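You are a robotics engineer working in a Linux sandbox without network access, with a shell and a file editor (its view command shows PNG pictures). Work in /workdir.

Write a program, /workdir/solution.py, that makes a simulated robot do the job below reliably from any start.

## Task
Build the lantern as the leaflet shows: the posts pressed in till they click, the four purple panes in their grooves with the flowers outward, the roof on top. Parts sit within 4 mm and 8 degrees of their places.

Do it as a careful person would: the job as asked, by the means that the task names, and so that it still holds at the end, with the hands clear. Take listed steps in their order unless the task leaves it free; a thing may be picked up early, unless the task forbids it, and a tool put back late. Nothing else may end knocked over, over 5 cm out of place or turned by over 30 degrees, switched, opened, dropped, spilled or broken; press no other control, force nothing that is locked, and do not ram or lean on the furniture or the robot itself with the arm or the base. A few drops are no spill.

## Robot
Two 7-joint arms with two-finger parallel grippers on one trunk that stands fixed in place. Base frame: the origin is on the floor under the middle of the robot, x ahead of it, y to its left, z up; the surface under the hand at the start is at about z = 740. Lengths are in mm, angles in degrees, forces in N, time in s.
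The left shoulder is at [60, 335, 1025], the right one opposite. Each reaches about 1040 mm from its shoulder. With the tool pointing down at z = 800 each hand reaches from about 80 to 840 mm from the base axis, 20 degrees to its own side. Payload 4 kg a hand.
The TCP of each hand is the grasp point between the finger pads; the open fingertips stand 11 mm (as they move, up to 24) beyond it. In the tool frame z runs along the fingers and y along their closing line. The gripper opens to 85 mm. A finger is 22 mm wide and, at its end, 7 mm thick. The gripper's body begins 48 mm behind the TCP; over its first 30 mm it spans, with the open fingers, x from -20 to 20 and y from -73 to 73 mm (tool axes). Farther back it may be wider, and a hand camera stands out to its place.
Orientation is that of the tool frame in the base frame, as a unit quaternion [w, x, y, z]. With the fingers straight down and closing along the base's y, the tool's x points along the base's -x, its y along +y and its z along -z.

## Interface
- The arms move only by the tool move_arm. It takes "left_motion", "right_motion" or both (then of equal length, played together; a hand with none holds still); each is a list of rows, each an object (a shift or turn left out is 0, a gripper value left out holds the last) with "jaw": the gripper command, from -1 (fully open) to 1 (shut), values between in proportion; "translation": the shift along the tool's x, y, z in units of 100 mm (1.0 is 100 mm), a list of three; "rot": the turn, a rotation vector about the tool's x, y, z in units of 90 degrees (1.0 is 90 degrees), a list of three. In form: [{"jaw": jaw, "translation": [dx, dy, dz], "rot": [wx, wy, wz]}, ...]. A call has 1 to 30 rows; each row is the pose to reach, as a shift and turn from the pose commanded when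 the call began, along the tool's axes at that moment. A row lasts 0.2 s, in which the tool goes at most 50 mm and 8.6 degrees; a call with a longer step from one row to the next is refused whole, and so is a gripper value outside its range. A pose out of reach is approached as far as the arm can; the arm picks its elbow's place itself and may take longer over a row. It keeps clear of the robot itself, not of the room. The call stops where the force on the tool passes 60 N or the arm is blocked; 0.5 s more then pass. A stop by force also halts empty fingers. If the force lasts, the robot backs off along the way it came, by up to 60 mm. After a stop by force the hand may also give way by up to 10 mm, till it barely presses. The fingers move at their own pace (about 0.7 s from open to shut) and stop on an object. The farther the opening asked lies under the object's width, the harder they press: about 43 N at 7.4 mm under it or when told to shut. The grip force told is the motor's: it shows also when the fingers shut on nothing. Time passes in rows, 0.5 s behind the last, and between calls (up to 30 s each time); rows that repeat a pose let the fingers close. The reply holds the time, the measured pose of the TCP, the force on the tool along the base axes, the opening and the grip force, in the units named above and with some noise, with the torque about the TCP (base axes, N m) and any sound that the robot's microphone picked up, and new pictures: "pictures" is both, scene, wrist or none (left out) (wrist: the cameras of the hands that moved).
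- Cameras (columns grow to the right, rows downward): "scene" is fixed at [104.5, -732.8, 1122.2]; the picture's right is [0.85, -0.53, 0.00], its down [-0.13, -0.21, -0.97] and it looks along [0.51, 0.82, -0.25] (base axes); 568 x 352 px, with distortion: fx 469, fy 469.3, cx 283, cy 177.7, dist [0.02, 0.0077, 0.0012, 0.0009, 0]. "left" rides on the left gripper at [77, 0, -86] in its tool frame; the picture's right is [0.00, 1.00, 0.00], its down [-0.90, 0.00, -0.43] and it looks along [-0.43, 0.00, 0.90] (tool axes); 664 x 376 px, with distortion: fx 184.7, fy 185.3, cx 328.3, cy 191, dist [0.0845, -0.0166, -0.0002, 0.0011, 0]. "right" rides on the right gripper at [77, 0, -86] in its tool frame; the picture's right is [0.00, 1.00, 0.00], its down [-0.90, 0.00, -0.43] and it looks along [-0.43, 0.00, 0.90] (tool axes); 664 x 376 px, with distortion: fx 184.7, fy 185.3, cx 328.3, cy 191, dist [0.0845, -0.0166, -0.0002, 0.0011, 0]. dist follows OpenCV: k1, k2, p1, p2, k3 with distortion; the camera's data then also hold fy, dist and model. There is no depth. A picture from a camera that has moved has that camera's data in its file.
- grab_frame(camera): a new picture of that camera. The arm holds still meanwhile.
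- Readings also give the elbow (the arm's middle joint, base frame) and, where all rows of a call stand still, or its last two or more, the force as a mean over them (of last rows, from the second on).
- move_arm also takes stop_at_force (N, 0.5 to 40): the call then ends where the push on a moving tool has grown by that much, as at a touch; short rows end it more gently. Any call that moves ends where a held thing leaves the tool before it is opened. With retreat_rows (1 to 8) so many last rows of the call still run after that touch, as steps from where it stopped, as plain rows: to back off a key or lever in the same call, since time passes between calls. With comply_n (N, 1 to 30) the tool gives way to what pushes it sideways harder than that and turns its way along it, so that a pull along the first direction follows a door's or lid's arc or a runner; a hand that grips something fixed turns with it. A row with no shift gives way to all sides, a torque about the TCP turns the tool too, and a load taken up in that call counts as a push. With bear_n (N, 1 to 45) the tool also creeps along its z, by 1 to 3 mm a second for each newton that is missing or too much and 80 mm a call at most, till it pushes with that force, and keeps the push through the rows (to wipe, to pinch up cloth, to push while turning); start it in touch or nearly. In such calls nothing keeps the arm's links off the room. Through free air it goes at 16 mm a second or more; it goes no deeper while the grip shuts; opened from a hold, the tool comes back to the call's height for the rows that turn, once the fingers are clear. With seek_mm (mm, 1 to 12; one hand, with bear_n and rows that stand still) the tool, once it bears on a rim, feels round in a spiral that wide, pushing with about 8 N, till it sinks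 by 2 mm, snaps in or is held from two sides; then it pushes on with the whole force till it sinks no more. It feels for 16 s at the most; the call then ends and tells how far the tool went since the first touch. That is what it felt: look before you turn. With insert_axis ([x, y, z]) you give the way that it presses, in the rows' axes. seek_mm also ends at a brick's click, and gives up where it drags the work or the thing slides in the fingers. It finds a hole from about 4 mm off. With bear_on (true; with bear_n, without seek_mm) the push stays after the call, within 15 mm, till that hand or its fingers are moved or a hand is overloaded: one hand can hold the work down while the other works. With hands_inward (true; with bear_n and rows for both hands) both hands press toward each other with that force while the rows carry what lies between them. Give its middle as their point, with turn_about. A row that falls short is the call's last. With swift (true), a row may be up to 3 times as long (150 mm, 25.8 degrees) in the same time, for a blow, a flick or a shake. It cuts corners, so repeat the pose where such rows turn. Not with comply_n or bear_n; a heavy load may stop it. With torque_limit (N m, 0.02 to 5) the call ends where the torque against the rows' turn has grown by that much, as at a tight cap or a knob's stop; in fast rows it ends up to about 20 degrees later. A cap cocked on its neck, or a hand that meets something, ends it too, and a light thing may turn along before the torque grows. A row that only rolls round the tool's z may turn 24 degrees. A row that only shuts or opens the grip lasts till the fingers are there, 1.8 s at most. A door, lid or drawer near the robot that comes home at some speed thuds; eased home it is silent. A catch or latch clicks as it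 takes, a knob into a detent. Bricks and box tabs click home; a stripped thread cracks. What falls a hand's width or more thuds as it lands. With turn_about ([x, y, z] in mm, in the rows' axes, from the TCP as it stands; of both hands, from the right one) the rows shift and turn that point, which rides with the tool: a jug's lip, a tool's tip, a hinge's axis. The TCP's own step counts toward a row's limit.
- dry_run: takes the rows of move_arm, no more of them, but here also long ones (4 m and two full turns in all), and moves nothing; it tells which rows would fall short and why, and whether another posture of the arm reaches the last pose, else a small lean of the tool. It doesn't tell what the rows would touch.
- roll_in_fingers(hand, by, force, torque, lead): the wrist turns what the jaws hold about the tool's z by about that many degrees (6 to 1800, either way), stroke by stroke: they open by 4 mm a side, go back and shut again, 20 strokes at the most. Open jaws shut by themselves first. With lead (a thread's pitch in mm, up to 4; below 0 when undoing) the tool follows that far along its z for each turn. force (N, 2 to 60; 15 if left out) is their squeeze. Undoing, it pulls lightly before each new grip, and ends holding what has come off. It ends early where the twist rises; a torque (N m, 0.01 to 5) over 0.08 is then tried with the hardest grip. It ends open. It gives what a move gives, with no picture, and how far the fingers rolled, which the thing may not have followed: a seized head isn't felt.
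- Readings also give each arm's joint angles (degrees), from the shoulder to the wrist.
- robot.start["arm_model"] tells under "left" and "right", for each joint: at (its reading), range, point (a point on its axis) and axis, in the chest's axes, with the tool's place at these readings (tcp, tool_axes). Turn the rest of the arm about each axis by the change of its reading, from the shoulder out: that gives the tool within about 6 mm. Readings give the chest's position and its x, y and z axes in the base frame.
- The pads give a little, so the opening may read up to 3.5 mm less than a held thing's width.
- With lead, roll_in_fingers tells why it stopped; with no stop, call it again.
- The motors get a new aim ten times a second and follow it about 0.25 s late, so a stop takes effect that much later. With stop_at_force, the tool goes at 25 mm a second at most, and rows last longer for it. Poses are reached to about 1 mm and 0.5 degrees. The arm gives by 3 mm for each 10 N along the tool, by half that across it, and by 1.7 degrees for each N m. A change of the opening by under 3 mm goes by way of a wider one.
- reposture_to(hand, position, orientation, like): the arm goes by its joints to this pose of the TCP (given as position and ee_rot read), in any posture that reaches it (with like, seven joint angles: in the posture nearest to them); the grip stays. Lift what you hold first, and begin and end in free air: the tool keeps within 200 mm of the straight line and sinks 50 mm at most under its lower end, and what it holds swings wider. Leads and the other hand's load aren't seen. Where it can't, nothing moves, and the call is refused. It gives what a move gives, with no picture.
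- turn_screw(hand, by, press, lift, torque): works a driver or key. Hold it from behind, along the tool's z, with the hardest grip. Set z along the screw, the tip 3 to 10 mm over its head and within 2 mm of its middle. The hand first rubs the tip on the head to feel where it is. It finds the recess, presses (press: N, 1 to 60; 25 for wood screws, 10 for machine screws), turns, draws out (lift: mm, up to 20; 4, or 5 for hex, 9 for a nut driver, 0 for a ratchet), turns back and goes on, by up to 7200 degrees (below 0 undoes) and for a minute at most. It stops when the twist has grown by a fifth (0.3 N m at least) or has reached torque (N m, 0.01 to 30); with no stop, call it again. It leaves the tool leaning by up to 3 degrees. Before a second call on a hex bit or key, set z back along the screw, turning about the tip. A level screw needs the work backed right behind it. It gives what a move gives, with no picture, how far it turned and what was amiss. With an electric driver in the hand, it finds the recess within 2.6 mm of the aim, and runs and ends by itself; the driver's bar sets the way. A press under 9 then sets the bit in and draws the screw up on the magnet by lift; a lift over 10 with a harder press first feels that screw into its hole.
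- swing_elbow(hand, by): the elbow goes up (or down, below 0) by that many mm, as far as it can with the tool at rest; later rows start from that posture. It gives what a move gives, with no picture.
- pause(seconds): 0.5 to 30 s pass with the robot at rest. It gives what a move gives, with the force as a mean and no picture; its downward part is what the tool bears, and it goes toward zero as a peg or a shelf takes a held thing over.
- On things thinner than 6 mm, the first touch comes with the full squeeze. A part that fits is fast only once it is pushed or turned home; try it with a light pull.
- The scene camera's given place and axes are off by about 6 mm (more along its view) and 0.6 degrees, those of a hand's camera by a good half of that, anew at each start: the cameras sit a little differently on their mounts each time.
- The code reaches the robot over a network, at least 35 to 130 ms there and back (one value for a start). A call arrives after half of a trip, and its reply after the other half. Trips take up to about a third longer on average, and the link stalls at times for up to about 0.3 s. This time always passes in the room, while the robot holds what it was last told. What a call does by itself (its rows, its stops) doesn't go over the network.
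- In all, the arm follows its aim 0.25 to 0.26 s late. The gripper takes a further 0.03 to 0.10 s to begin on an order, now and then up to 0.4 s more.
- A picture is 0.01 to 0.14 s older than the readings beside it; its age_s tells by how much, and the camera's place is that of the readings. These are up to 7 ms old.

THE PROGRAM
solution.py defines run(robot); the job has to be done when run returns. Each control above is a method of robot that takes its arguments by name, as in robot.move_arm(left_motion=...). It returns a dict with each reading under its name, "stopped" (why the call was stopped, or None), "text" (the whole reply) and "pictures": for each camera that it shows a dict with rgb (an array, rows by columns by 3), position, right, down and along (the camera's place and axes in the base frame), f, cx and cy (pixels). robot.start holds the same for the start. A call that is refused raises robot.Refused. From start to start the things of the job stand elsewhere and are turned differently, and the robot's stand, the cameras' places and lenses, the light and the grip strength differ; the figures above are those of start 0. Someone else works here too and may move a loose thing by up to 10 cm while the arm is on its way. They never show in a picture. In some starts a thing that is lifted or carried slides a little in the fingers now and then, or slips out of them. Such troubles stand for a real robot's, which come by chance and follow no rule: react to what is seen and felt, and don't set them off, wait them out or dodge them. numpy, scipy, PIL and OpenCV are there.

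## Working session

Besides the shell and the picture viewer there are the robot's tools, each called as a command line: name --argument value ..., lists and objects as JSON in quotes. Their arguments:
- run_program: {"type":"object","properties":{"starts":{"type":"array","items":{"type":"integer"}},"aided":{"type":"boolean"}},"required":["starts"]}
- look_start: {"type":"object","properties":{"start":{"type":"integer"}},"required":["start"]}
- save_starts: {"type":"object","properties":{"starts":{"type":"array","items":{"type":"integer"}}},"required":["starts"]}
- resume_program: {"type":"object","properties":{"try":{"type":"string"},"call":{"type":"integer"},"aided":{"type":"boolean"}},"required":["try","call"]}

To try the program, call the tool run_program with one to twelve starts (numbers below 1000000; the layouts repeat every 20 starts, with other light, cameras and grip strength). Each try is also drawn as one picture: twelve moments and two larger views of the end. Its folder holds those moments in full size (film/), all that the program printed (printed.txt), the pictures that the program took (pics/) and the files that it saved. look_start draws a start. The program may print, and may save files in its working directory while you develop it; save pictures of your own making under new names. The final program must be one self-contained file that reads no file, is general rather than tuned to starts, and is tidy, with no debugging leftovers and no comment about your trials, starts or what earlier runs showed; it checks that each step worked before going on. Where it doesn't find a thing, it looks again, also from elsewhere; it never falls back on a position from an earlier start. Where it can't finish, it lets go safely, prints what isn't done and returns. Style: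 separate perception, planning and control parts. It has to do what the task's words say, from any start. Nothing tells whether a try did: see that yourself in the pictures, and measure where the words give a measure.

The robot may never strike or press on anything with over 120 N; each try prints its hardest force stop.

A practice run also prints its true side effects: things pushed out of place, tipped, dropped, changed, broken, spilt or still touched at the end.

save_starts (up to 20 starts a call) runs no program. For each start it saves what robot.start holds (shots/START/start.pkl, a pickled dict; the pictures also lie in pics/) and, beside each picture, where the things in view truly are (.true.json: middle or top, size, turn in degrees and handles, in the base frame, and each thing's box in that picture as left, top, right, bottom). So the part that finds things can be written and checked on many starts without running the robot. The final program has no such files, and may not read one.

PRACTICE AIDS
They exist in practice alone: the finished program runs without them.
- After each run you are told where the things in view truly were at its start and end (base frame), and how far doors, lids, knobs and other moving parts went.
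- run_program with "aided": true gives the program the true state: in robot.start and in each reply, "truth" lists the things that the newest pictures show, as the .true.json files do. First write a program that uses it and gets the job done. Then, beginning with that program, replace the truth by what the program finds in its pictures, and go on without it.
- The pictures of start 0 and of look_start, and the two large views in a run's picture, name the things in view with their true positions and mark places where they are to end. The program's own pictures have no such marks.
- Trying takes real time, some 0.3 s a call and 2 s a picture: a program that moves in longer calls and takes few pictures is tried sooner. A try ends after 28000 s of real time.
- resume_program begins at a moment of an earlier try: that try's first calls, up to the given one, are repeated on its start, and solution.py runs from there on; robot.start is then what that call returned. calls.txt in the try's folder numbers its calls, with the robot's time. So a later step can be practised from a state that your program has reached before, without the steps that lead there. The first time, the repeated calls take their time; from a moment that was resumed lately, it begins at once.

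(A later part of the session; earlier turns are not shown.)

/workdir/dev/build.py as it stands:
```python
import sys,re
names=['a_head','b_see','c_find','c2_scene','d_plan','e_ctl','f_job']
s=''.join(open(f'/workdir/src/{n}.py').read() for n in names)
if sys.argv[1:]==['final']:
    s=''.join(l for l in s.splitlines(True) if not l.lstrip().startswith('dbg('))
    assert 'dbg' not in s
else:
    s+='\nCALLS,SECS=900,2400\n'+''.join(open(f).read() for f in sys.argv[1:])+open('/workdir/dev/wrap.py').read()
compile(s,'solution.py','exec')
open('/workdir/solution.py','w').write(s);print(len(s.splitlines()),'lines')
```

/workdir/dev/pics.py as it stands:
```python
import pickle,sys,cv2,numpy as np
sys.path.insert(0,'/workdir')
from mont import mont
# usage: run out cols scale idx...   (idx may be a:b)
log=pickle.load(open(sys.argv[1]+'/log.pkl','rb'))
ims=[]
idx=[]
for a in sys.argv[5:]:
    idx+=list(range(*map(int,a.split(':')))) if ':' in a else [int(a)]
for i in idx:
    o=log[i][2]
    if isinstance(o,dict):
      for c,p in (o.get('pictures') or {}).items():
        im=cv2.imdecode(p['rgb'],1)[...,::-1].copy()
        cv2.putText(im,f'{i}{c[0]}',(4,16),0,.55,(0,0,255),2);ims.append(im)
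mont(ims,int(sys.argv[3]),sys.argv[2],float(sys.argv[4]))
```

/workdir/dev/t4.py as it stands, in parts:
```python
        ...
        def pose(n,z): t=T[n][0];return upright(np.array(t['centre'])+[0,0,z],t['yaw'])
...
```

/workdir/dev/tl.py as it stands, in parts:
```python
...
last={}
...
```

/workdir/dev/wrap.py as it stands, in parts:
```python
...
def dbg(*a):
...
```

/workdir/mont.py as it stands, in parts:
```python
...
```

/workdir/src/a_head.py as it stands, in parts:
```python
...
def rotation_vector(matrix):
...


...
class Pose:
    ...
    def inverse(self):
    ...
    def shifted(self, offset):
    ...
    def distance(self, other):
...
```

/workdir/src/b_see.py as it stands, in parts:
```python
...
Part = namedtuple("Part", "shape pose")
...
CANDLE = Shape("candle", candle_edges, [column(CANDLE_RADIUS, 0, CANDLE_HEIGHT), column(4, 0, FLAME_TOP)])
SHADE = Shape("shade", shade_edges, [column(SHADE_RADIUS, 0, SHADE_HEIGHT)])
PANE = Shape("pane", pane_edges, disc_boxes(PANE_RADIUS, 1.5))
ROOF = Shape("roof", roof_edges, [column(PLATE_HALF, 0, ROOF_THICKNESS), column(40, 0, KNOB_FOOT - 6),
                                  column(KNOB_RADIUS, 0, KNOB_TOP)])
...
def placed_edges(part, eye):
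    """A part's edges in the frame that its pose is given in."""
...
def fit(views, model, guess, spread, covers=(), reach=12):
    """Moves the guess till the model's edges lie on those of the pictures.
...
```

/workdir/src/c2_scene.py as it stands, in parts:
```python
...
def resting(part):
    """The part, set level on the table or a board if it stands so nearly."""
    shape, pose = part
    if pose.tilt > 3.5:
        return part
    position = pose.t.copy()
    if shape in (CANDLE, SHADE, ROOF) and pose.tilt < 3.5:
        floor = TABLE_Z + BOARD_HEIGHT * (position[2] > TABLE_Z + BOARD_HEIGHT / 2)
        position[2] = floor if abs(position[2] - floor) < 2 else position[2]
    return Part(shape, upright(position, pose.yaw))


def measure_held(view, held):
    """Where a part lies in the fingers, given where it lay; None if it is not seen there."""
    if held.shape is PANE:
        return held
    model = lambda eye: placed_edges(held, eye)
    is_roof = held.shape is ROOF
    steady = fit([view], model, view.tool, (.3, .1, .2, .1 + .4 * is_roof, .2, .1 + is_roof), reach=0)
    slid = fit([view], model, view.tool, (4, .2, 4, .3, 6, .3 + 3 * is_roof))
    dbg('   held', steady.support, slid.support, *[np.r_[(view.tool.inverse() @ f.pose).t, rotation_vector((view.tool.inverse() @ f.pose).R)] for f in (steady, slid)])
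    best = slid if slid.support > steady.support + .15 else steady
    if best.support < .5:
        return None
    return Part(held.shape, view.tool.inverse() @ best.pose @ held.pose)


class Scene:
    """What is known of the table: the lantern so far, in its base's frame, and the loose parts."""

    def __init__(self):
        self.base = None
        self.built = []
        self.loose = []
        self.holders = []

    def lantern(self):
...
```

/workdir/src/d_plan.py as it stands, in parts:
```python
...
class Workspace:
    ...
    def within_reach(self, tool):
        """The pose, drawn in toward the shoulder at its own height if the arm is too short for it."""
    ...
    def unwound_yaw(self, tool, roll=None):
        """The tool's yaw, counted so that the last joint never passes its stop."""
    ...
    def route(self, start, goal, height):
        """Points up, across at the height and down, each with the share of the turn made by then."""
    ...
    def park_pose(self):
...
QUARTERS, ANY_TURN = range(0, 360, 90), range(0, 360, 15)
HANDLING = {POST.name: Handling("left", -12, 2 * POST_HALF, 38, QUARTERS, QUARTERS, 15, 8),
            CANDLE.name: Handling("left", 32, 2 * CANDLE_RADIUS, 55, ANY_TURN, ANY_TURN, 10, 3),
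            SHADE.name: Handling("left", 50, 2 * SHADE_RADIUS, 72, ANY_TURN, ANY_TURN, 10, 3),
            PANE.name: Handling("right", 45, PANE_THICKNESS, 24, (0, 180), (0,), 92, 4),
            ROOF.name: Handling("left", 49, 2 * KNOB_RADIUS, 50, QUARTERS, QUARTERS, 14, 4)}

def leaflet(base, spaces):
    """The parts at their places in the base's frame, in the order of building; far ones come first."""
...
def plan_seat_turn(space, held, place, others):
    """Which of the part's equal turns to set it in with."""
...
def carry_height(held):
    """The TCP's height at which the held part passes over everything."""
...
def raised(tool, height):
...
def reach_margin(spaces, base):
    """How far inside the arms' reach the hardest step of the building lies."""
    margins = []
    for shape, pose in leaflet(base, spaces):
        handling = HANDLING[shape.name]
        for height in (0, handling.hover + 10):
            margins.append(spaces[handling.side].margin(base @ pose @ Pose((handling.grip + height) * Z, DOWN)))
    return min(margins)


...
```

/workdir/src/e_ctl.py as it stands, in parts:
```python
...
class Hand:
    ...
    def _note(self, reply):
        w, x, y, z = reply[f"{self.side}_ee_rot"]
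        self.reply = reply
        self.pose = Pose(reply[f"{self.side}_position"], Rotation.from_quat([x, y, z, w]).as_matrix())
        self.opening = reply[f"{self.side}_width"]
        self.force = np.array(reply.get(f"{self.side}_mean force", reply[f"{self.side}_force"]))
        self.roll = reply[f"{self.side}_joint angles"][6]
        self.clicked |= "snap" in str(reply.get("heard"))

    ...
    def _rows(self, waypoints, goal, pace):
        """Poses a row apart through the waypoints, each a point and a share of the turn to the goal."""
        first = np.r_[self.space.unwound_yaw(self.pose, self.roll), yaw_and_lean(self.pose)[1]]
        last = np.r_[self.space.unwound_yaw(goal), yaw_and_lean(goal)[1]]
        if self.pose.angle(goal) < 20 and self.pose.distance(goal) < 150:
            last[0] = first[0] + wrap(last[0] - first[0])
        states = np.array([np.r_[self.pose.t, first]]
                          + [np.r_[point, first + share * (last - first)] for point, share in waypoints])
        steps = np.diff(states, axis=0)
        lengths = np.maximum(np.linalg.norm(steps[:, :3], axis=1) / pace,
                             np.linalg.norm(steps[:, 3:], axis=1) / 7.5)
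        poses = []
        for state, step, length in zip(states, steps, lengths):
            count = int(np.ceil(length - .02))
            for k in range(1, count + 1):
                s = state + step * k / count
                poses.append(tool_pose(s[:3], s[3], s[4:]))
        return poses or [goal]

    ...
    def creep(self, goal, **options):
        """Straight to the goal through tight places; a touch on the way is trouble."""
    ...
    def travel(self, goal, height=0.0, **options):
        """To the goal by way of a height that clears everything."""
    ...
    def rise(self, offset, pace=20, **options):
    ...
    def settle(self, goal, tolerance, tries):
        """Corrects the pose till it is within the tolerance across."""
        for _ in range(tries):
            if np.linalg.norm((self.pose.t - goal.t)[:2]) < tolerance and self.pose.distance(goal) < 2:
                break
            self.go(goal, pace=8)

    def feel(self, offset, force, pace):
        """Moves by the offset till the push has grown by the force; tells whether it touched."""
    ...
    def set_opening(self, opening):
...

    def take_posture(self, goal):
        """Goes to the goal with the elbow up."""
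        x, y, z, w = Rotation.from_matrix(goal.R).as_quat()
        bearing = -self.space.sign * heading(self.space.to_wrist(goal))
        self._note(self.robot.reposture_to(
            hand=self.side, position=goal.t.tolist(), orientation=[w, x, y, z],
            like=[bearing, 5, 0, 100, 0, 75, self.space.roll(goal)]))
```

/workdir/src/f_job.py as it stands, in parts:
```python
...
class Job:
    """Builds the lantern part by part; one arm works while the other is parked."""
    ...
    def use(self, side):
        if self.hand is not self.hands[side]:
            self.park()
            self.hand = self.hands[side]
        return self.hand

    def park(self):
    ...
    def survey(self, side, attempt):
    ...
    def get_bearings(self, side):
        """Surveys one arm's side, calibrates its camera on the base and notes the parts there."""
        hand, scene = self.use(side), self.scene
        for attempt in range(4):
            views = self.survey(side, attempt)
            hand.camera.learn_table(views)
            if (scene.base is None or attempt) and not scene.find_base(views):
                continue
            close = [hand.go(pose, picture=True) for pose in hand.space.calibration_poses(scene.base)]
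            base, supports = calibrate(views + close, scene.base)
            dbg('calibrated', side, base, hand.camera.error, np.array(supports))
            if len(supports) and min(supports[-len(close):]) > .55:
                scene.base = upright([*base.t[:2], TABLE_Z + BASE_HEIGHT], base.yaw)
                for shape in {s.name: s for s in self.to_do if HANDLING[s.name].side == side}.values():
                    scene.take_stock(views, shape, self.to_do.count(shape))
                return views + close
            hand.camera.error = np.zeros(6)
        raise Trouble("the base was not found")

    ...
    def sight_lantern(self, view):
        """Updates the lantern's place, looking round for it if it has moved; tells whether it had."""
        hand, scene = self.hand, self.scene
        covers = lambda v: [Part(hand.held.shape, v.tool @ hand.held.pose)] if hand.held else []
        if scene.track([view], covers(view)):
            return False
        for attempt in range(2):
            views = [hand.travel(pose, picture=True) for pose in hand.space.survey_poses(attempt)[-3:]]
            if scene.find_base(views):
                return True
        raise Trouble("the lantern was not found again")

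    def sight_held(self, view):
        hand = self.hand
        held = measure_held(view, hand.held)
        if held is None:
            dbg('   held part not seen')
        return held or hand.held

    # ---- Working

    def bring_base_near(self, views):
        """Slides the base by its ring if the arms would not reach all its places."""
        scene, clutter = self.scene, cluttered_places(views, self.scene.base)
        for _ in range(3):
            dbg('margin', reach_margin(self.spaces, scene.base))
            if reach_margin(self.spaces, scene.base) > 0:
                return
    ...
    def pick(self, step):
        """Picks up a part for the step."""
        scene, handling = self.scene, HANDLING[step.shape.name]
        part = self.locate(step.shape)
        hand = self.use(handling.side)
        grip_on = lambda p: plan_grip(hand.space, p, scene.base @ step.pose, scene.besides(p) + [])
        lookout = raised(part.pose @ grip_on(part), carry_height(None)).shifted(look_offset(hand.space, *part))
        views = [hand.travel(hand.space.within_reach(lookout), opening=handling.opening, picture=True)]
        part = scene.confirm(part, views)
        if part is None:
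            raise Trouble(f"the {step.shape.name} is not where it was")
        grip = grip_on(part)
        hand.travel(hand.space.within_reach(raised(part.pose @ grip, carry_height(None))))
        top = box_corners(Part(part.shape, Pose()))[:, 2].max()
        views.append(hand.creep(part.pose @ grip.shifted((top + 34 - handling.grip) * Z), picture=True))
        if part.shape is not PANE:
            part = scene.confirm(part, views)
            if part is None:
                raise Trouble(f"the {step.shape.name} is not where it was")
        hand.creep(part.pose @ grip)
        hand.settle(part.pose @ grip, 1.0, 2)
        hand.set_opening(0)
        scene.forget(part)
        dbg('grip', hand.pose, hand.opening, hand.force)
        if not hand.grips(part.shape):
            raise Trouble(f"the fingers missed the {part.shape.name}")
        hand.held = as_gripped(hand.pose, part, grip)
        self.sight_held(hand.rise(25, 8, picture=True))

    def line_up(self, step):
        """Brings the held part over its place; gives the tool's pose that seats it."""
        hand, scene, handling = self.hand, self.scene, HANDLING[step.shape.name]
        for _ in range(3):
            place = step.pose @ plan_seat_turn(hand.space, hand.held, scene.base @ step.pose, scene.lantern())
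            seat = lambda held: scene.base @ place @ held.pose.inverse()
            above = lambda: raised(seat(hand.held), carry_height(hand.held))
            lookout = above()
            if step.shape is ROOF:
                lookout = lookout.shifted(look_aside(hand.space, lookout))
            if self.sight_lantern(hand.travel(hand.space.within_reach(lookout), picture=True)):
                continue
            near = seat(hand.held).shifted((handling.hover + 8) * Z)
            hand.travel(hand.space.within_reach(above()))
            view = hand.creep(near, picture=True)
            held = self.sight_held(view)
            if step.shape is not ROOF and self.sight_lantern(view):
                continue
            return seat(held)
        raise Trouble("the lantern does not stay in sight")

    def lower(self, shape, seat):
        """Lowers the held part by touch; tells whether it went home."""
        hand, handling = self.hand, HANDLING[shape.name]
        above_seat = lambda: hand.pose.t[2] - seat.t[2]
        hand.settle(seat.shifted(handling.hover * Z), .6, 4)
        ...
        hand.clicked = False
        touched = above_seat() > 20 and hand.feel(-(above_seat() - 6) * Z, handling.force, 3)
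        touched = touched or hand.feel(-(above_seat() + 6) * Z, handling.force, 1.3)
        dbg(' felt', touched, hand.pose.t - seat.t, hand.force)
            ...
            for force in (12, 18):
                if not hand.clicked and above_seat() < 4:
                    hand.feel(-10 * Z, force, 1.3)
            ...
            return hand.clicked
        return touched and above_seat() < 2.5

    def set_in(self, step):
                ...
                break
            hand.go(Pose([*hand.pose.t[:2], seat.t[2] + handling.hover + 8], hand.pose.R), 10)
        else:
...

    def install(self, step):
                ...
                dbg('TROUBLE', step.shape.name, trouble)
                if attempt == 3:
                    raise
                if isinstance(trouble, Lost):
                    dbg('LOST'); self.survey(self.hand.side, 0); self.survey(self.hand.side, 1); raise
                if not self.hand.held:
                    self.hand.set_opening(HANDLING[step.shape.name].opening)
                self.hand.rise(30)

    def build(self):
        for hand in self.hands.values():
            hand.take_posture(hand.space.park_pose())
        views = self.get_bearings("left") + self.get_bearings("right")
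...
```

```bash
cd /workdir; python3 - <<'E'
p='src/c2_scene.py';s=open(p).read()
a=s.index('def measure_held');b=s.index('class Scene')
s=s[:a]+'''def measure_held(view, held):
    """Where a part lies in the fingers now, given how it was gripped; most often it slides straight down."""
    if held.shape is PANE:
        return held
    model, twist = lambda eye: placed_edges(held, eye), float(held.shape is ROOF)
    sunk = fit([view], model, view.tool, (.1, .1, 5, .1, .1, .1 + twist))
    skewed = fit([view], model, view.tool, (4, .2, 5, .3, 6, .3 + 3 * twist))
    dbg('   held', sunk.support, skewed.support, *[np.r_[(view.tool.inverse() @ f.pose).t, rotation_vector((view.tool.inverse() @ f.pose).R)] for f in (sunk, skewed)])
    if skewed.support > max(sunk.support + .25, .6):
        return Part(held.shape, view.tool.inverse() @ skewed.pose @ held.pose)
    change = view.tool.inverse() @ sunk.pose
    if sunk.support > .5 and abs(change.t[2]) > 3:
        return Part(held.shape, change @ held.pose)
    return held


'''+s[b:]
s=s.replace("if shape in (CANDLE, SHADE, ROOF) and pose.tilt < 3.5:","if shape in (CANDLE, SHADE, ROOF):")
open(p,'w').write(s)
p='src/d_plan.py';s=open(p).read()
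s=s.replace("QUARTERS, QUARTERS, 15, 8)","QUARTERS, QUARTERS, 22, 8)").replace("ANY_TURN, ANY_TURN, 10, 3)","ANY_TURN, ANY_TURN, 16, 3)").replace("(0,), 92, 4)","(0,), 100, 4)").replace("QUARTERS, QUARTERS, 14, 4)","QUARTERS, QUARTERS, 20, 4)")
s=s.replace("(0, handling.hover + 10)","(0, handling.hover + 3)")
open(p,'w').write(s)
p='src/e_ctl.py';s=open(p).read()
s=s.replace('''        self.roll = reply[f"{self.side}_joint angles"][6]
''','''        self.joints = reply[f"{self.side}_joint angles"]
''').replace("unwound_yaw(self.pose, self.roll)","unwound_yaw(self.pose, self.joints[6])")
s=s.replace('''    def take_posture(self, goal):''','''    def is_wound_up(self):
        """Whether the shoulder's joints have drifted far from the posture with the elbow up."""
        return abs(self.joints[2]) > 65 or self.joints[1] < -10

    def take_posture(self, goal):''')
s=s.replace('''        """Corrects the pose till it is within the tolerance across."""
        for _ in range(tries):
            if np.linalg.norm((self.pose.t - goal.t)[:2]) < tolerance and self.pose.distance(goal) < 2:''','''        """Corrects the pose till it is within the tolerance across."""
        for _ in range(tries):
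            if np.linalg.norm((self.pose.t - goal.t)[:2]) < tolerance and self.pose.distance(goal) < 2.5:''')
open(p,'w').write(s)
p='src/f_job.py';s=open(p).read()
s=s.replace('''        if self.hand is not self.hands[side]:
            self.park()
            self.hand = self.hands[side]
        return self.hand
''','''        if self.hand is not self.hands[side] or self.hand.is_wound_up():
            self.park()
            self.hand = self.hands[side]
            self.hand.take_posture(self.hand.space.park_pose())
        return self.hand
''')
a=s.index('    def sight_held');b=s.index('    # ---- Working')
s=s[:a]+s[b:]
s=s.replace("        self.sight_held(hand.rise(25, 8, picture=True))\n","        hand.rise(25, 10)\n")
s=s.replace('''            near = seat(hand.held).shifted((handling.hover + 8) * Z)
            hand.travel(hand.space.within_reach(above()))
            view = hand.creep(near, picture=True)
            held = self.sight_held(view)
''','''            if step.shape is ROOF:
                hand.travel(above())
            view = hand.creep(seat(hand.held).shifted(handling.hover * Z), picture=True)
            held = measure_held(view, hand.held)
''')
s=s.replace("touched = above_seat() > 20 and hand.feel(-(above_seat() - 6) * Z, handling.force, 3)","touched = shape is PANE and hand.feel(-(above_seat() - 10) * Z, handling.force, 3.4)")
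s=s.replace("hand.feel(-(above_seat() + 6) * Z, handling.force, 1.3)","hand.feel(-(above_seat() + 8) * Z, handling.force, 1.4)")
s=s.replace("if not hand.clicked and above_seat() < 4:","if not hand.clicked and above_seat() < 6:")
s=s.replace("return touched and above_seat() < 2.5","return touched and above_seat() < (18 if shape is PANE else 3.5)")
s=s.replace("seat.t[2] + handling.hover + 8]","seat.t[2] + handling.hover]")
s=s.replace('''                self.hand.rise(30)
''','''                self.hand.rise(30)
                side = self.hand.side
                self.park()
                self.use(side)
''')
s=s.replace("dbg('LOST'); self.survey(self.hand.side, 0); self.survey(self.hand.side, 1); raise","dbg('LOST'); self.hand.set_opening(85); self.survey('left', 0); self.survey('right', 0); raise")
s=s.replace("for attempt in range(4):\n            try:","for attempt in range(2):\n            try:").replace("if attempt == 3:","if attempt == 1 and not isinstance(trouble, Lost):")
open(p,'w').write(s)
E
python3 dev/build.py
```

```text
1475 lines
```

run_program --starts '[46,47,48,49,50,51,52,53,54,55,56,57]' --aided true

```text
start 46: the program ran to its end; ended at 498 s after 193 calls; force stops 0; side effects: none; picture: runs/011_start46/film.png
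truly, at the start (base frame, mm): lantern base middle [425.0, 7.0, 751.0], turned -145.0 degrees; battery candle middle [462.0, 487.0, 768.0], turned -98.0 degrees; amber shade middle [372.0, 555.0, 770.0], turned -67.0 degrees; purple pane middle [352.0, -231.0, 812.0], turned -91.0 degrees; purple pane middle [422.0, -262.0, 812.0], turned -91.0 degrees; purple pane middle [492.0, -234.0, 812.0], turned -91.0 degrees; purple pane middle [562.0, -265.0, 812.0], turned -91.0 degrees; lantern roof middle [525.0, 239.0, 771.0], turned -66.0 degrees; grooved post middle [314.0, 339.0, 821.0], turned -90.0 degrees; grooved post middle [314.0, 264.0, 821.0], turned -90.0 degrees; grooved post middle [389.0, 338.0, 821.0], turned -90.0 degrees; grooved post middle [389.0, 263.0, 821.0], turned -90.0 degrees; pane board middle [467.0, -286.0, 754.0], turned -91.0 degrees; post board middle [434.0, 358.0, 750.0], turned -90.0 degrees; lantern leaflet middle [796.0, 48.0, 873.0], turned -96.0 degrees
truly, at the end (base frame, mm): lantern base middle [425.0, 6.0, 751.0], turned -145.0 degrees; purple pane middle [371.0, -30.0, 818.0], turned -54.0 degrees; lantern roof middle [424.0, 6.0, 905.0], turned -144.0 degrees; grooved post middle [409.0, -83.0, 818.0], turned -144.0 degrees; grooved post middle [335.0, 22.0, 818.0], turned -144.0 degrees; post board middle [434.0, 358.0, 750.0], turned -90.0 degrees; pane board middle [467.0, -286.0, 754.0], turned -91.0 degrees

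start 47: the program ran to its end; ended at 483 s after 180 calls; force stops 0; side effects: none; picture: runs/011_start47/film.png
truly, at the start (base frame, mm): lantern base middle [471.0, 69.0, 751.0], turned 162.0 degrees; battery candle middle [479.0, 530.0, 760.0], turned -148.0 degrees; amber shade middle [533.0, 213.0, 775.0], turned -161.0 degrees; purple pane middle [414.0, -180.0, 812.0], turned -89.0 degrees; purple pane middle [484.0, -208.0, 812.0], turned -89.0 degrees; purple pane middle [554.0, -177.0, 812.0], turned -89.0 degrees; purple pane middle [624.0, -205.0, 812.0], turned -89.0 degrees; lantern roof middle [630.0, 411.0, 771.0], turned 69.0 degrees; grooved post middle [370.0, 340.0, 821.0], turned -90.0 degrees; grooved post middle [370.0, 265.0, 821.0], turned -90.0 degrees; grooved post middle [445.0, 340.0, 821.0], turned -90.0 degrees; grooved post middle [445.0, 265.0, 821.0], turned -90.0 degrees; post board middle [490.0, 360.0, 750.0], turned -90.0 degrees; pane board middle [530.0, -229.0, 754.0], turned -89.0 degrees; lantern leaflet middle [811.0, -7.0, 873.0], turned -89.0 degrees
truly, at the end (base frame, mm): lantern base middle [471.0, 69.0, 751.0], turned 162.0 degrees; amber shade middle [472.0, 69.0, 788.0], turned 47.0 degrees; purple pane middle [533.0, 48.0, 818.0], turned 73.0 degrees; purple pane middle [492.0, 130.0, 818.0], turned 163.0 degrees; purple pane middle [451.0, 8.0, 818.0], turned -17.0 degrees; lantern roof middle [472.0, 69.0, 905.0], turned 73.0 degrees; grooved post middle [552.0, 111.0, 818.0], turned -108.0 degrees; grooved post middle [513.0, -12.0, 818.0], turned -108.0 degrees; grooved post middle [429.0, 150.0, 818.0], turned -108.0 degrees; grooved post middle [390.0, 27.0, 818.0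], turned -108.0 degrees; post board middle [490.0, 360.0, 750.0], turned -90.0 degrees

start 48: the program ran to its end; ended at 504 s after 195 calls; force stops 0; side effects: none; picture: runs/011_start48/film.png
truly, at the start (base frame, mm): lantern base middle [615.0, 2.0, 751.0], turned -76.0 degrees; battery candle middle [387.0, 140.0, 760.0], turned -135.0 degrees; amber shade middle [563.0, 175.0, 770.0], turned 16.0 degrees; purple pane middle [449.0, -218.0, 812.0], turned -85.0 degrees; purple pane middle [521.0, -241.0, 812.0], turned -85.0 degrees; purple pane middle [588.0, -205.0, 812.0], turned -85.0 degrees; purple pane middle [661.0, -229.0, 812.0], turned -85.0 degrees; lantern roof middle [682.0, 375.0, 771.0], turned 77.0 degrees; grooved post middle [458.0, 354.0, 821.0], turned -89.0 degrees; grooved post middle [459.0, 279.0, 821.0], turned -89.0 degrees; grooved post middle [533.0, 355.0, 821.0], turned -89.0 degrees; grooved post middle [534.0, 280.0, 821.0], turned -89.0 degrees; pane board middle [568.0, -260.0, 754.0], turned -85.0 degrees; post board middle [578.0, 376.0, 750.0], turned -89.0 degrees; lantern leaflet middle [897.0, 27.0, 873.0], turned -93.0 degrees
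truly, at the end (base frame, mm): lantern base middle [559.0, -2.0, 751.0], turned -76.0 degrees; purple pane middle [621.0, 12.0, 818.0], turned 104.0 degrees; purple pane middle [573.0, -65.0, 818.0], turned 13.0 degrees; purple pane middle [543.0, 60.0, 818.0], turned -166.0 degrees; purple pane middle [496.0, -16.0, 818.0], turned -76.0 degrees; lantern roof middle [559.0, -2.0, 905.0], turned 13.0 degrees; grooved post middle [637.0, -50.0, 818.0], turned -166.0 degrees; grooved post middle [511.0, -80.0, 818.0], turned -167.0 degrees; grooved post middle [481.0, 45.0, 818.0], turned -166.0 degrees; post board middle [578.0, 376.0, 750.0], turned -89.0 degrees

start 49: the program ran to its end; ended at 497 s after 188 calls; force stops 0; side effects: none; picture: runs/011_start49/film.png
truly, at the start (base frame, mm): lantern base middle [431.0, 86.0, 751.0], turned 123.0 degrees; battery candle middle [327.0, 570.0, 760.0], turned -106.0 degrees; amber shade middle [261.0, 114.0, 770.0], turned -107.0 degrees; purple pane middle [337.0, -160.0, 812.0], turned -83.0 degrees; purple pane middle [410.0, -181.0, 812.0], turned -83.0 degrees; purple pane middle [476.0, -143.0, 812.0], turned -83.0 degrees; purple pane middle [549.0, -164.0, 812.0], turned -83.0 degrees; lantern roof middle [609.0, 372.0, 770.0], turned -172.0 degrees; grooved post middle [320.0, 340.0, 821.0], turned -90.0 degrees; grooved post middle [320.0, 265.0, 821.0], turned -90.0 degrees; grooved post middle [395.0, 340.0, 821.0], turned -90.0 degrees; grooved post middle [395.0, 265.0, 821.0], turned -90.0 degrees; post board middle [440.0, 360.0, 750.0], turned -90.0 degrees; pane board middle [458.0, -198.0, 754.0], turned -83.0 degrees; lantern leaflet middle [766.0, 28.0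, 873.0], turned -93.0 degrees
truly, at the end (base frame, mm): lantern base middle [431.0, 85.0, 751.0], turned 123.0 degrees; amber shade middle [432.0, 86.0, 788.0], turned 166.0 degrees; purple pane middle [465.0, 30.0, 818.0], turned 33.0 degrees; purple pane middle [397.0, 140.0, 818.0], turned -147.0 degrees; purple pane middle [376.0, 51.0, 818.0], turned -57.0 degrees; lantern roof middle [432.0, 86.0, 905.0], turned 123.0 degrees; grooved post middle [412.0, -4.0, 818.0], turned -147.0 degrees; grooved post middle [342.0, 104.0, 818.0], turned -147.0 degrees; post board middle [440.0, 360.0, 750.0], turned -90.0 degrees

start 50: the program ran to its end; ended at 501 s after 196 calls; force stops 0; side effects: none; picture: runs/011_start50/film.png
truly, at the start (base frame, mm): lantern base middle [635.0, 72.0, 751.0], turned -148.0 degrees; battery candle middle [457.0, 496.0, 768.0], turned -90.0 degrees; amber shade middle [602.0, 242.0, 778.0], turned 114.0 degrees; purple pane middle [504.0, -273.0, 812.0], turned -93.0 degrees; purple pane middle [573.0, -307.0, 812.0], turned -93.0 degrees; purple pane middle [644.0, -280.0, 812.0], turned -93.0 degrees; purple pane middle [713.0, -313.0, 812.0], turned -93.0 degrees; lantern roof middle [719.0, 418.0, 771.0], turned 53.0 degrees; grooved post middle [463.0, 375.0, 821.0], turned -101.0 degrees; grooved post middle [449.0, 302.0, 821.0], turned -101.0 degrees; grooved post middle [537.0, 361.0, 821.0], turned -101.0 degrees; grooved post middle [522.0, 287.0, 821.0], turned -101.0 degrees; pane board middle [617.0, -331.0, 754.0], turned -93.0 degrees; post board middle [585.0, 372.0, 750.0], turned -101.0 degrees
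truly, at the end (base frame, mm): lantern base middle [533.0, 35.0, 751.0], turned -148.0 degrees; purple pane middle [588.0, 68.0, 818.0], turned 122.0 degrees; purple pane middle [566.0, -21.0, 818.0], turned 32.0 degrees; purple pane middle [499.0, 91.0, 818.0], turned -149.0 degrees; purple pane middle [477.0, 2.0, 818.0], turned -58.0 degrees; lantern roof middle [534.0, 35.0, 905.0], turned 32.0 degrees; grooved post middle [511.0, -54.0, 818.0], turned -148.0 degrees; grooved post middle [621.0, 14.0, 818.0], turned -148.0 degrees; grooved post middle [444.0, 56.0, 818.0], turned -148.0 degrees; post board middle [585.0, 372.0, 750.0], turned -101.0 degrees

start 51: the program ran to its end; ended at 505 s after 194 calls; force stops 0; side effects: none; picture: runs/011_start51/film.png
truly, at the start (base frame, mm): lantern base middle [559.0, 45.0, 751.0], turned -148.0 degrees; battery candle middle [558.0, 535.0, 768.0], turned -133.0 degrees; amber shade middle [463.0, 222.0, 770.0], turned -22.0 degrees; purple pane middle [495.0, -200.0, 812.0], turned -98.0 degrees; purple pane middle [560.0, -240.0, 812.0], turned -98.0 degrees; purple pane middle [634.0, -220.0, 812.0], turned -98.0 degrees; purple pane middle [699.0, -259.0, 812.0], turned -98.0 degrees; lantern roof middle [681.0, 346.0, 771.0], turned -53.0 degrees; grooved post middle [470.0, 390.0, 821.0], turned -90.0 degrees; grooved post middle [470.0, 315.0, 821.0], turned -90.0 degrees; grooved post middle [545.0, 390.0, 821.0], turned -90.0 degrees; grooved post middle [545.0, 315.0, 821.0], turned -90.0 degrees; pane board middle [602.0, -268.0, 754.0], turned -98.0 degrees; post board middle [590.0, 410.0, 750.0], turned -90.0 degrees
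truly, at the end (base frame, mm): lantern base middle [531.0, 43.0, 751.0], turned -148.0 degrees; amber shade middle [532.0, 43.0, 788.0], turned -50.0 degrees; purple pane middle [586.0, 76.0, 818.0], turned 122.0 degrees; purple pane middle [564.0, -13.0, 818.0], turned 32.0 degrees; purple pane middle [498.0, 98.0, 818.0], turned -148.0 degrees; lantern roof middle [531.0, 43.0, 905.0], turned -148.0 degrees; grooved post middle [620.0, 22.0, 818.0], turned -148.0 degrees; grooved post middle [510.0, -46.0, 818.0], turned -148.0 degrees; grooved post middle [552.0, 132.0, 818.0], turned -148.0 degrees; grooved post middle [442.0, 64.0, 818.0], turned -147.0 degrees; post board middle [590.0, 410.0, 750.0], turned -90.0 degrees

start 52: the program ran to its end; ended at 498 s after 197 calls; force stops 0; side effects: none; picture: runs/011_start52/film.png
truly, at the start (base frame, mm): lantern base middle [426.0, -14.0, 751.0], turned -144.0 degrees; battery candle middle [267.0, 529.0, 760.0], turned 47.0 degrees; amber shade middle [243.0, 40.0, 770.0], turned -53.0 degrees; purple pane middle [285.0, -250.0, 812.0], turned -90.0 degrees; purple pane middle [355.0, -280.0, 812.0], turned -90.0 degrees; purple pane middle [425.0, -250.0, 812.0], turned -90.0 degrees; purple pane middle [495.0, -281.0, 812.0], turned -90.0 degrees; lantern roof middle [513.0, 345.0, 771.0], turned 41.0 degrees; grooved post middle [270.0, 290.0, 821.0], turned -90.0 degrees; grooved post middle [270.0, 215.0, 821.0], turned -90.0 degrees; grooved post middle [345.0, 290.0, 821.0], turned -90.0 degrees; grooved post middle [345.0, 215.0, 821.0], turned -90.0 degrees; pane board middle [401.0, -303.0, 754.0], turned -90.0 degrees; lantern leaflet middle [696.0, -134.0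, 873.0], turned -83.0 degrees; post board middle [390.0, 310.0, 750.0], turned -90.0 degrees
truly, at the end (base frame, mm): lantern base middle [426.0, -14.0, 751.0], turned -143.0 degrees; purple pane middle [478.0, 23.0, 818.0], turned 127.0 degrees; purple pane middle [464.0, -67.0, 818.0], turned 37.0 degrees; purple pane middle [388.0, 38.0, 818.0], turned -143.0 degrees; purple pane middle [374.0, -52.0, 818.0], turned -53.0 degrees; lantern roof middle [427.0, -15.0, 905.0], turned -53.0 degrees; grooved post middle [517.0, -27.0, 818.0], turned -144.0 degrees; grooved post middle [413.0, -104.0, 818.0], turned -144.0 degrees; grooved post middle [336.0, -1.0, 818.0], turned -143.0 degrees; post board middle [390.0, 310.0, 750.0], turned -90.0 degrees; pane board middle [401.0, -303.0, 754.0], turned -90.0 degrees

start 53: the program ran to its end; ended at 518 s after 201 calls; force stops 0; side effects: lantern pane0 is still touched; picture: runs/011_start53/film.png
truly, at the start (base frame, mm): lantern base middle [446.0, 46.0, 751.0], turned -150.0 degrees; battery candle middle [375.0, 432.0, 768.0], turned 140.0 degrees; amber shade middle [445.0, 370.0, 778.0], turned 22.0 degrees; purple pane middle [385.0, -285.0, 812.0], turned -87.0 degrees; purple pane middle [457.0, -311.0, 812.0], turned -87.0 degrees; purple pane middle [525.0, -277.0, 812.0], turned -87.0 degrees; purple pane middle [597.0, -303.0, 812.0], turned -87.0 degrees; lantern roof middle [641.0, 356.0, 771.0], turned -89.0 degrees; grooved post middle [384.0, 292.0, 821.0], turned -82.0 degrees; grooved post middle [395.0, 218.0, 821.0], turned -82.0 degrees; grooved post middle [459.0, 302.0, 821.0], turned -82.0 degrees; grooved post middle [469.0, 228.0, 821.0],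 turned -82.0 degrees; pane board middle [503.0, -331.0, 754.0], turned -87.0 degrees; post board middle [500.0, 328.0, 750.0], turned -82.0 degrees; lantern leaflet middle [825.0, -23.0, 873.0], turned -86.0 degrees
truly, at the end (base frame, mm): lantern base middle [430.0, 56.0, 751.0], turned -146.0 degrees; battery candle middle [430.0, 56.0, 778.0], turned 69.0 degrees; amber shade middle [430.0, 57.0, 788.0], turned -38.0 degrees; purple pane middle [484.0, 91.0, 895.0], turned 124.0 degrees; purple pane middle [457.0, -311.0, 812.0], turned -87.0 degrees; purple pane middle [525.0, -277.0, 812.0], turned -87.0 degrees; purple pane middle [596.0, -303.0, 812.0], turned -87.0 degrees; lantern roof middle [641.0, 356.0, 771.0], turned -89.0 degrees; grooved post middle [520.0, 39.0, 818.0], turned -146.0 degrees; grooved post middle [412.0, -33.0, 818.0], turned -146.0 degrees; grooved post middle [448.0, 146.0, 818.0], turned -146.0 degrees; grooved post middle [341.0, 74.0, 818.0], turned -145.0 degrees; post board middle [501.0, 328.0, 750.0], turned -82.0 degrees; lantern leaflet middle [825.0, -23.0, 873.0], turned -86.0 degrees
Not done: the pane does not go in; still missing: pane, pane, pane, pane, roof.

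start 54: the program ran to its end; ended at 522 s after 181 calls; force stops 0; side effects: none; picture: runs/011_start54/film.png
truly, at the start (base frame, mm): lantern base middle [359.0, -71.0, 751.0], turned -15.0 degrees; battery candle middle [244.0, 497.0, 760.0], turned -6.0 degrees; amber shade middle [258.0, 103.0, 770.0], turned 22.0 degrees; purple pane middle [292.0, -267.0, 812.0], turned -91.0 degrees; purple pane middle [362.0, -298.0, 812.0], turned -91.0 degrees; purple pane middle [432.0, -270.0, 812.0], turned -91.0 degrees; purple pane middle [502.0, -302.0, 812.0], turned -91.0 degrees; lantern roof middle [463.0, 419.0, 771.0], turned -174.0 degrees; grooved post middle [270.0, 290.0, 821.0], turned -90.0 degrees; grooved post middle [270.0, 215.0, 821.0], turned -90.0 degrees; grooved post middle [345.0, 290.0, 821.0], turned -90.0 degrees; grooved post middle [345.0, 215.0, 821.0], turned -90.0 degrees; lantern leaflet middle [727.0, -93.0, 873.0], turned -81.0 degrees; pane board middle [406.0, -322.0, 754.0], turned -91.0 degrees; post board middle [390.0, 310.0, 750.0], turned -90.0 degrees
truly, at the end (base frame, mm): lantern base middle [359.0, -72.0, 751.0], turned -15.0 degrees; amber shade middle [359.0, -71.0, 788.0], turned 66.0 degrees; purple pane middle [421.0, -90.0, 818.0], turned 75.0 degrees; purple pane middle [297.0, -54.0, 818.0], turned -105.0 degrees; purple pane middle [341.0, -134.0, 818.0], turned -15.0 degrees; lantern roof middle [359.0, -72.0, 905.0], turned 165.0 degrees; grooved post middle [438.0, -26.0, 818.0], turned -105.0 degrees; grooved post middle [404.0, -151.0, 818.0], turned -106.0 degrees; grooved post middle [280.0, -117.0, 818.0], turned 165.0 degrees; pane board middle [406.0, -322.0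, 754.0], turned -91.0 degrees; post board middle [390.0, 310.0, 750.0], turned -90.0 degrees

start 55: the program ran to its end; ended at 129 s after 43 calls; force stops 0; side effects: none; picture: runs/011_start55/film.png
truly, at the start (base frame, mm): lantern base middle [520.0, 10.0, 751.0], turned 75.0 degrees; battery candle middle [543.0, 547.0, 765.0], turned -110.0 degrees; amber shade middle [619.0, 560.0, 774.0], turned -43.0 degrees; purple pane middle [472.0, -216.0, 812.0], turned -92.0 degrees; purple pane middle [541.0, -249.0, 812.0], turned -92.0 degrees; purple pane middle [612.0, -221.0, 812.0], turned -92.0 degrees; purple pane middle [681.0, -254.0, 812.0], turned -92.0 degrees; lantern roof middle [684.0, 390.0, 771.0], turned -76.0 degrees; grooved post middle [480.0, 386.0, 821.0], turned -90.0 degrees; grooved post middle [481.0, 311.0, 821.0], turned -90.0 degrees; grooved post middle [555.0, 386.0, 821.0], turned -90.0 degrees; grooved post middle [556.0, 311.0, 821.0], turned -90.0 degrees; pane board middle [585.0, -273.0, 754.0], turned -92.0 degrees; post board middle [600.0, 407.0, 750.0], turned -90.0 degrees
truly, at the end (base frame, mm): lantern base middle [520.0, 10.0, 751.0], turned 75.0 degrees; battery candle middle [543.0, 547.0, 765.0], turned -110.0 degrees; amber shade middle [619.0, 560.0, 774.0], turned -43.0 degrees; purple pane middle [472.0, -216.0, 812.0], turned -92.0 degrees; purple pane middle [541.0, -249.0, 812.0], turned -92.0 degrees; purple pane middle [612.0, -221.0, 812.0], turned -92.0 degrees; purple pane middle [681.0, -254.0, 812.0], turned -92.0 degrees; lantern roof middle [684.0, 390.0, 771.0], turned -76.0 degrees; grooved post middle [508.0, 143.0, 759.0], turned -105.0 degrees; grooved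 post middle [481.0, 311.0, 821.0], turned -90.0 degrees; grooved post middle [555.0, 386.0, 821.0], turned -90.0 degrees; grooved post middle [556.0, 311.0, 821.0], turned -90.0 degrees; pane board middle [585.0, -273.0, 754.0], turned -92.0 degrees; post board middle [600.0, 407.0, 750.0], turned -90.0 degrees
Not done: the post left the fingers; still missing: post, post, post, post, candle, shade, pane, pane, pane, pane, roof.

start 56: the program ran to its end; ended at 495 s after 192 calls; force stops 0; side effects: none; picture: runs/011_start56/film.png
truly, at the start (base frame, mm): lantern base middle [490.0, 63.0, 751.0], turned -177.0 degrees; battery candle middle [617.0, 421.0, 768.0], turned 21.0 degrees; amber shade middle [419.0, 526.0, 775.0], turned 56.0 degrees; purple pane middle [411.0, -193.0, 812.0], turned -92.0 degrees; purple pane middle [480.0, -225.0, 812.0], turned -92.0 degrees; purple pane middle [551.0, -197.0, 812.0], turned -92.0 degrees; purple pane middle [620.0, -229.0, 812.0], turned -92.0 degrees; lantern roof middle [579.0, 257.0, 771.0], turned -97.0 degrees; grooved post middle [362.0, 351.0, 821.0], turned -85.0 degrees; grooved post middle [369.0, 277.0, 821.0], turned -85.0 degrees; grooved post middle [437.0, 359.0, 821.0], turned -85.0 degrees; grooved post middle [444.0, 284.0, 821.0], turned -85.0 degrees; pane board middle [525.0, -248.0, 754.0], turned -92.0 degrees; post board middle [480.0, 383.0, 750.0], turned -85.0 degrees; lantern leaflet middle [822.0, -39.0, 873.0], turned -84.0 degrees
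truly, at the end (base frame, mm): lantern base middle [490.0, 63.0, 751.0], turned -177.0 degrees; amber shade middle [489.0, 64.0, 788.0], turned 30.0 degrees; purple pane middle [554.0, 66.0, 818.0], turned 93.0 degrees; purple pane middle [492.0, -1.0, 818.0], turned 3.0 degrees; purple pane middle [487.0, 128.0, 818.0], turned -177.0 degrees; purple pane middle [425.0, 61.0, 818.0], turned -87.0 degrees; lantern roof middle [490.0, 64.0, 905.0], turned -177.0 degrees; grooved post middle [558.0, 2.0, 818.0], turned -87.0 degrees; grooved post middle [429.0, -5.0, 818.0], turned -176.0 degrees; grooved post middle [422.0, 124.0, 818.0], turned -87.0 degrees; post board middle [480.0, 383.0, 750.0], turned -85.0 degrees

start 57: the program ran to its end; ended at 517 s after 201 calls; force stops 0; side effects: none; picture: runs/011_start57/film.png
truly, at the start (base frame, mm): lantern base middle [563.0, -118.0, 751.0], turned 74.0 degrees; battery candle middle [406.0, -3.0, 760.0], turned 87.0 degrees; amber shade middle [509.0, 382.0, 778.0], turned 174.0 degrees; purple pane middle [437.0, -356.0, 812.0], turned -99.0 degrees; purple pane middle [501.0, -397.0, 812.0], turned -99.0 degrees; purple pane middle [575.0, -379.0, 812.0], turned -99.0 degrees; purple pane middle [639.0, -421.0, 812.0], turned -99.0 degrees; lantern roof middle [648.0, 306.0, 771.0], turned 74.0 degrees; grooved post middle [401.0, 237.0, 821.0], turned -91.0 degrees; grooved post middle [400.0, 162.0, 821.0], turned -91.0 degrees; grooved post middle [476.0, 236.0, 821.0], turned -91.0 degrees; grooved post middle [475.0, 161.0, 821.0], turned -91.0 degrees; pane board middle [542.0, -427.0, 754.0], turned -99.0 degrees; post board middle [521.0, 256.0, 750.0], turned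 -91.0 degrees
truly, at the end (base frame, mm): lantern base middle [565.0, -7.0, 751.0], turned 73.0 degrees; amber shade middle [565.0, -7.0, 788.0], turned 157.0 degrees; purple pane middle [585.0, 54.0, 818.0], turned 163.0 degrees; purple pane middle [545.0, -68.0, 818.0], turned -17.0 degrees; lantern roof middle [565.0, -8.0, 905.0], turned 73.0 degrees; grooved post middle [608.0, -87.0, 818.0], turned -108.0 degrees; grooved post middle [522.0, 74.0, 818.0], turned -107.0 degrees; grooved post middle [484.0, -50.0, 818.0], turned -107.0 degrees; pane board middle [542.0, -427.0, 754.0], turned -99.0 degrees; post board middle [521.0, 256.0, 750.0], turned -91.0 degrees
```

```bash
cd /workdir; python3 dev/slip.py '011_*'; grep -H -E 'TROUBLE|NOT SEAT' runs/011_start*/dbg.txt | cut -c10-150; sed -n '/confirm pane/,$p' runs/011_start53/dbg.txt | grep -v track | head -22 | cut -c1-150; tail -n 7 runs/011_start55/dbg.txt | cut -c1-150; sed -n '/confirm pane/,$p' runs/010_start43/dbg.txt | grep -B1 'NOT SEA'
```

```text
011_start46 
011_start47 86 t232.0 +6s candle d[ 0.2 -0.6 -0.2] tilt4 | 99 t271.6 +8s shade d[-0.2  0.1 -0.3] tilt1
011_start48 157 t420.1 +15s pane d[ 2.2 -0.2  0.3] tilt90
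011_start49 88 t237.8 +6s candle d[0.2 0.3 0.3] tilt4 | 177 t477.5 +5s roof d[-0.7 -0.6 -0.3] tilt0
011_start50 107 t289.9 +11s shade d[-0.   0.1  6.4] tilt0 | 142 t373.8 +6s pane d[0.  0.3 5.5] tilt90
011_start51 
011_start52 89 t239.7 +6s candle d[ 0.1  0.7 -0.1] tilt4 | 120 t321.0 +8s pane d[-0.4 -0.5  5.7] tilt90 | 155 t400.7 +5s pane d[-0.2 -0.1  3.8] tilt90
011_start53 123 t317.5 +1s pane d[ 0.1  0.  18.1] tilt90 | 145 t373.6 +58s pane d[1.2 0.6 3.7] tilt90
011_start54 84 t256.1 +6s candle d[-0.3 -0.6  0.4] tilt5
011_start55 30 t97.7 OUT thud
011_start56 104 t274.7 +6s shade d[ 0.6  0.3 -0.3] tilt1 | 184 t478.6 +5s roof d[0.3 0.1 0.8] tilt1
011_start57 
start48/dbg.txt:[131 353]   NOT SEATED
start53/dbg.txt:[162 418] TROUBLE pane the pane does not go in
start53/dbg.txt:[201 518] TROUBLE pane the pane does not go in
start55/dbg.txt:[30 98] TROUBLE post the post left the fingers
[117 307]   confirm pane ([ 385.4 -284.2  811.4] y92.9 t0.2) 0.98 0.98
[122 316] grip ([ 384.7 -284.2  856.7] y-87.0 t179.9) 1.4 [ 0.22  0.02 -0.11]
[130 333]  settled [-0.25  0.57 99.68]
[131 339]   >> stopped in row 27 (right hand): TOUCH
[131 339]  felt True [-0.05  0.07 18.08] [ 1.3  0.4 -0.2]
[138 350]  settled [ 0.57 -1.18 99.78]
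[139 356]   >> stopped in row 27 (right hand): TOUCH
[139 356]  felt True [-0.83  1.12 18.08] [-0.2  0.7 -0.9]
[143 365]  settled [ -0.34  -0.24 100.28]
[144 371]   >> stopped in row 27 (right hand): TOUCH
[144 371]  felt True [-1.34 -0.24 18.28] [-0.2 -0.2 -0.3]
[151 383]  settled [-0.06 -0.38 98.98]
[152 388]   >> stopped in row 26 (right hand): TOUCH
[152 388]  felt True [-0.26 -0.68 20.88] [0.  0.1 0.7]
[155 396]  settled [  0.31   0.27 100.08]
[156 402]   >> stopped in row 27 (right hand): TOUCH
[156 402]  felt True [ 1.01 -0.93 20.88] [ 0.4 -0.7  0.3]
[160 410]  settled [ -0.25  -0.02 100.18]
[161 416]   >> stopped in row 26 (right hand): TOUCH
[161 416]  felt True [-1.35 -0.92 20.88] [-0.5 -0.2  0.4]
[162 418] TROUBLE pane the pane does not go in
[168 434]  settled [ -0.47   0.04 100.08]
[24 86]   confirm post ([480.2 387.2 884.4] y0.2 t0.1) 0.94 0.94
[26 88]   confirm post ([480.1 387.2 884.4] y0.3 t0.0) 0.92 0.9
[28 93] grip ([480.4 388.  872. ] y-89.8 t179.7) 18.0 [ 0.16  0.02 -0.07]
[30 98]   >> heard: thud stopped in row 14 (left hand): the held thing left the tool
[30 98] TROUBLE post the post left the fingers
[30 98] LOST
[43 129] calls 43 wall 168 cpu 21
[163 418]   inspect pane ([ 0.1 -3.1  0.5] y3.3 t9.4) 0.83 64
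[163 418]   NOT SEATED
```

```bash
cd /workdir; python3 - <<'E'
import pickle
log=pickle.load(open('runs/011_start55/log.pkl','rb'))
print(log[30][2]['left_position'],[t for t in log[36][2]['truth'] if 'grooved' in t['name'] and t['centre'][2]<800])
E
python3 dev/pics.py runs/011_start55 v/a.png 2 1 35:37; python3 dev/tl.py runs/011_start53 base | cut -c1-150
```

```text
[536.5, 87.9, 1030.5] [{'name': 'grooved post', 'centre': [508.0, 143.0, 759.0], 'size': [18.0, 18.0, 143.0], 'yaw': -105.0, 'tilt': 81, 'foot_top_z': [738.0, 779.0]}]
0 0.0 base [((446.0, 46.0, 751.0), -150.0, 0)] L [508.8, 190.7, 1037.2] R [542.0, -315.2, 1003.0]
140 359.0 base [((443.0, 46.0, 751.0), -149.0, 0)] L [340.7, 471.1, 1090.0] R [499.2, 79.2, 962.1]
144 371.0 base [((441.0, 48.0, 751.0), -148.0, 0)] L [340.7, 471.1, 1090.0] R [495.9, 80.5, 881.6]
161 415.7 base [((437.0, 50.0, 751.0), -148.0, 0)] L [340.7, 471.1, 1090.0] R [492.3, 82.3, 884.2]
173 452.8 base [((435.0, 52.0, 751.0), -147.0, 0)] L [340.7, 471.2, 1089.9] R [491.1, 85.5, 884.4]
181 469.7 base [((433.0, 54.0, 751.0), -146.0, 0)] L [340.8, 471.2, 1089.9] R [487.6, 88.2, 884.3]
196 504.2 base [((433.0, 57.0, 751.0), -146.0, 0)] L [340.8, 471.2, 1089.9] R [487.8, 91.2, 964.0]
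200 515.7 base [((430.0, 57.0, 751.0), -146.0, 0)] L [340.8, 471.2, 1089.9] R [485.7, 91.7, 888.3]
```

View /workdir/v/a.png

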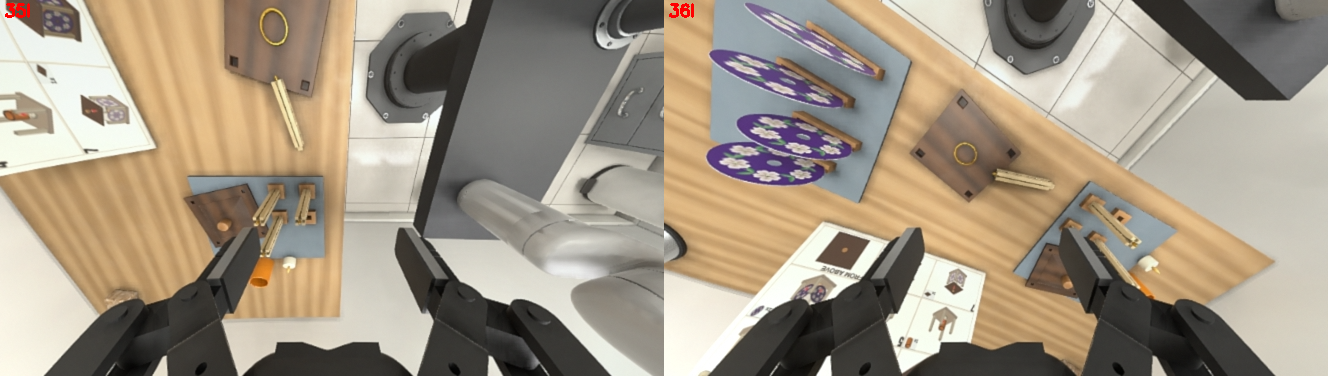

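```bash
cd /workdir; cat > dev/job3.py <<'E'

def run(robot):
    job=Job(robot);sc=job.scene
    for hand in job.hands.values(): hand.take_posture(hand.space.park_pose())
    job.get_bearings('left');rng=np.random.default_rng(int(robot.start['left_position'][0]*10))
    steps=leaflet(sc.base,job.spaces)
    for k in range(4):
        step=steps[rng.integers(4)]
        try: job.pick(step)
        except Trouble as t:
            dbg('TROUBLE',t);job.hand.set_opening(40);job.hand.rise(30);continue
        h=job.hand
        seat=sc.base@step.pose@plan_seat_turn(h.space,h.held,sc.base@step.pose,sc.lantern())@h.held.pose.inverse()
        goal=h.space.within_reach(raised(seat,carry_height(h.held)))
        rows=h._rows(h.space.route(h.pose,goal,carry_height(h.held)),goal,40)
        n=rng.integers(1,len(rows));h.held=None
        inv=h.pose.inverse();R=[]
        for j,p in enumerate(rows[:min(n+3,30)]):
            s=inv@p;R.append({'translation':(s.t/100).tolist(),'rot':(rotation_vector(s.R)/90).tolist(),'jaw':1.0 if j<n else .45})
        h._note(robot.move_arm(left_motion=R));dbg('DROP',h.pose)
        h.travel(h.space.within_reach(raised(h.pose,1060)),opening=85)
        job.survey('left',0);dbg('SURVEYED')
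E
python3 dev/build.py dev/job3.py
```

```text
1497 lines
```

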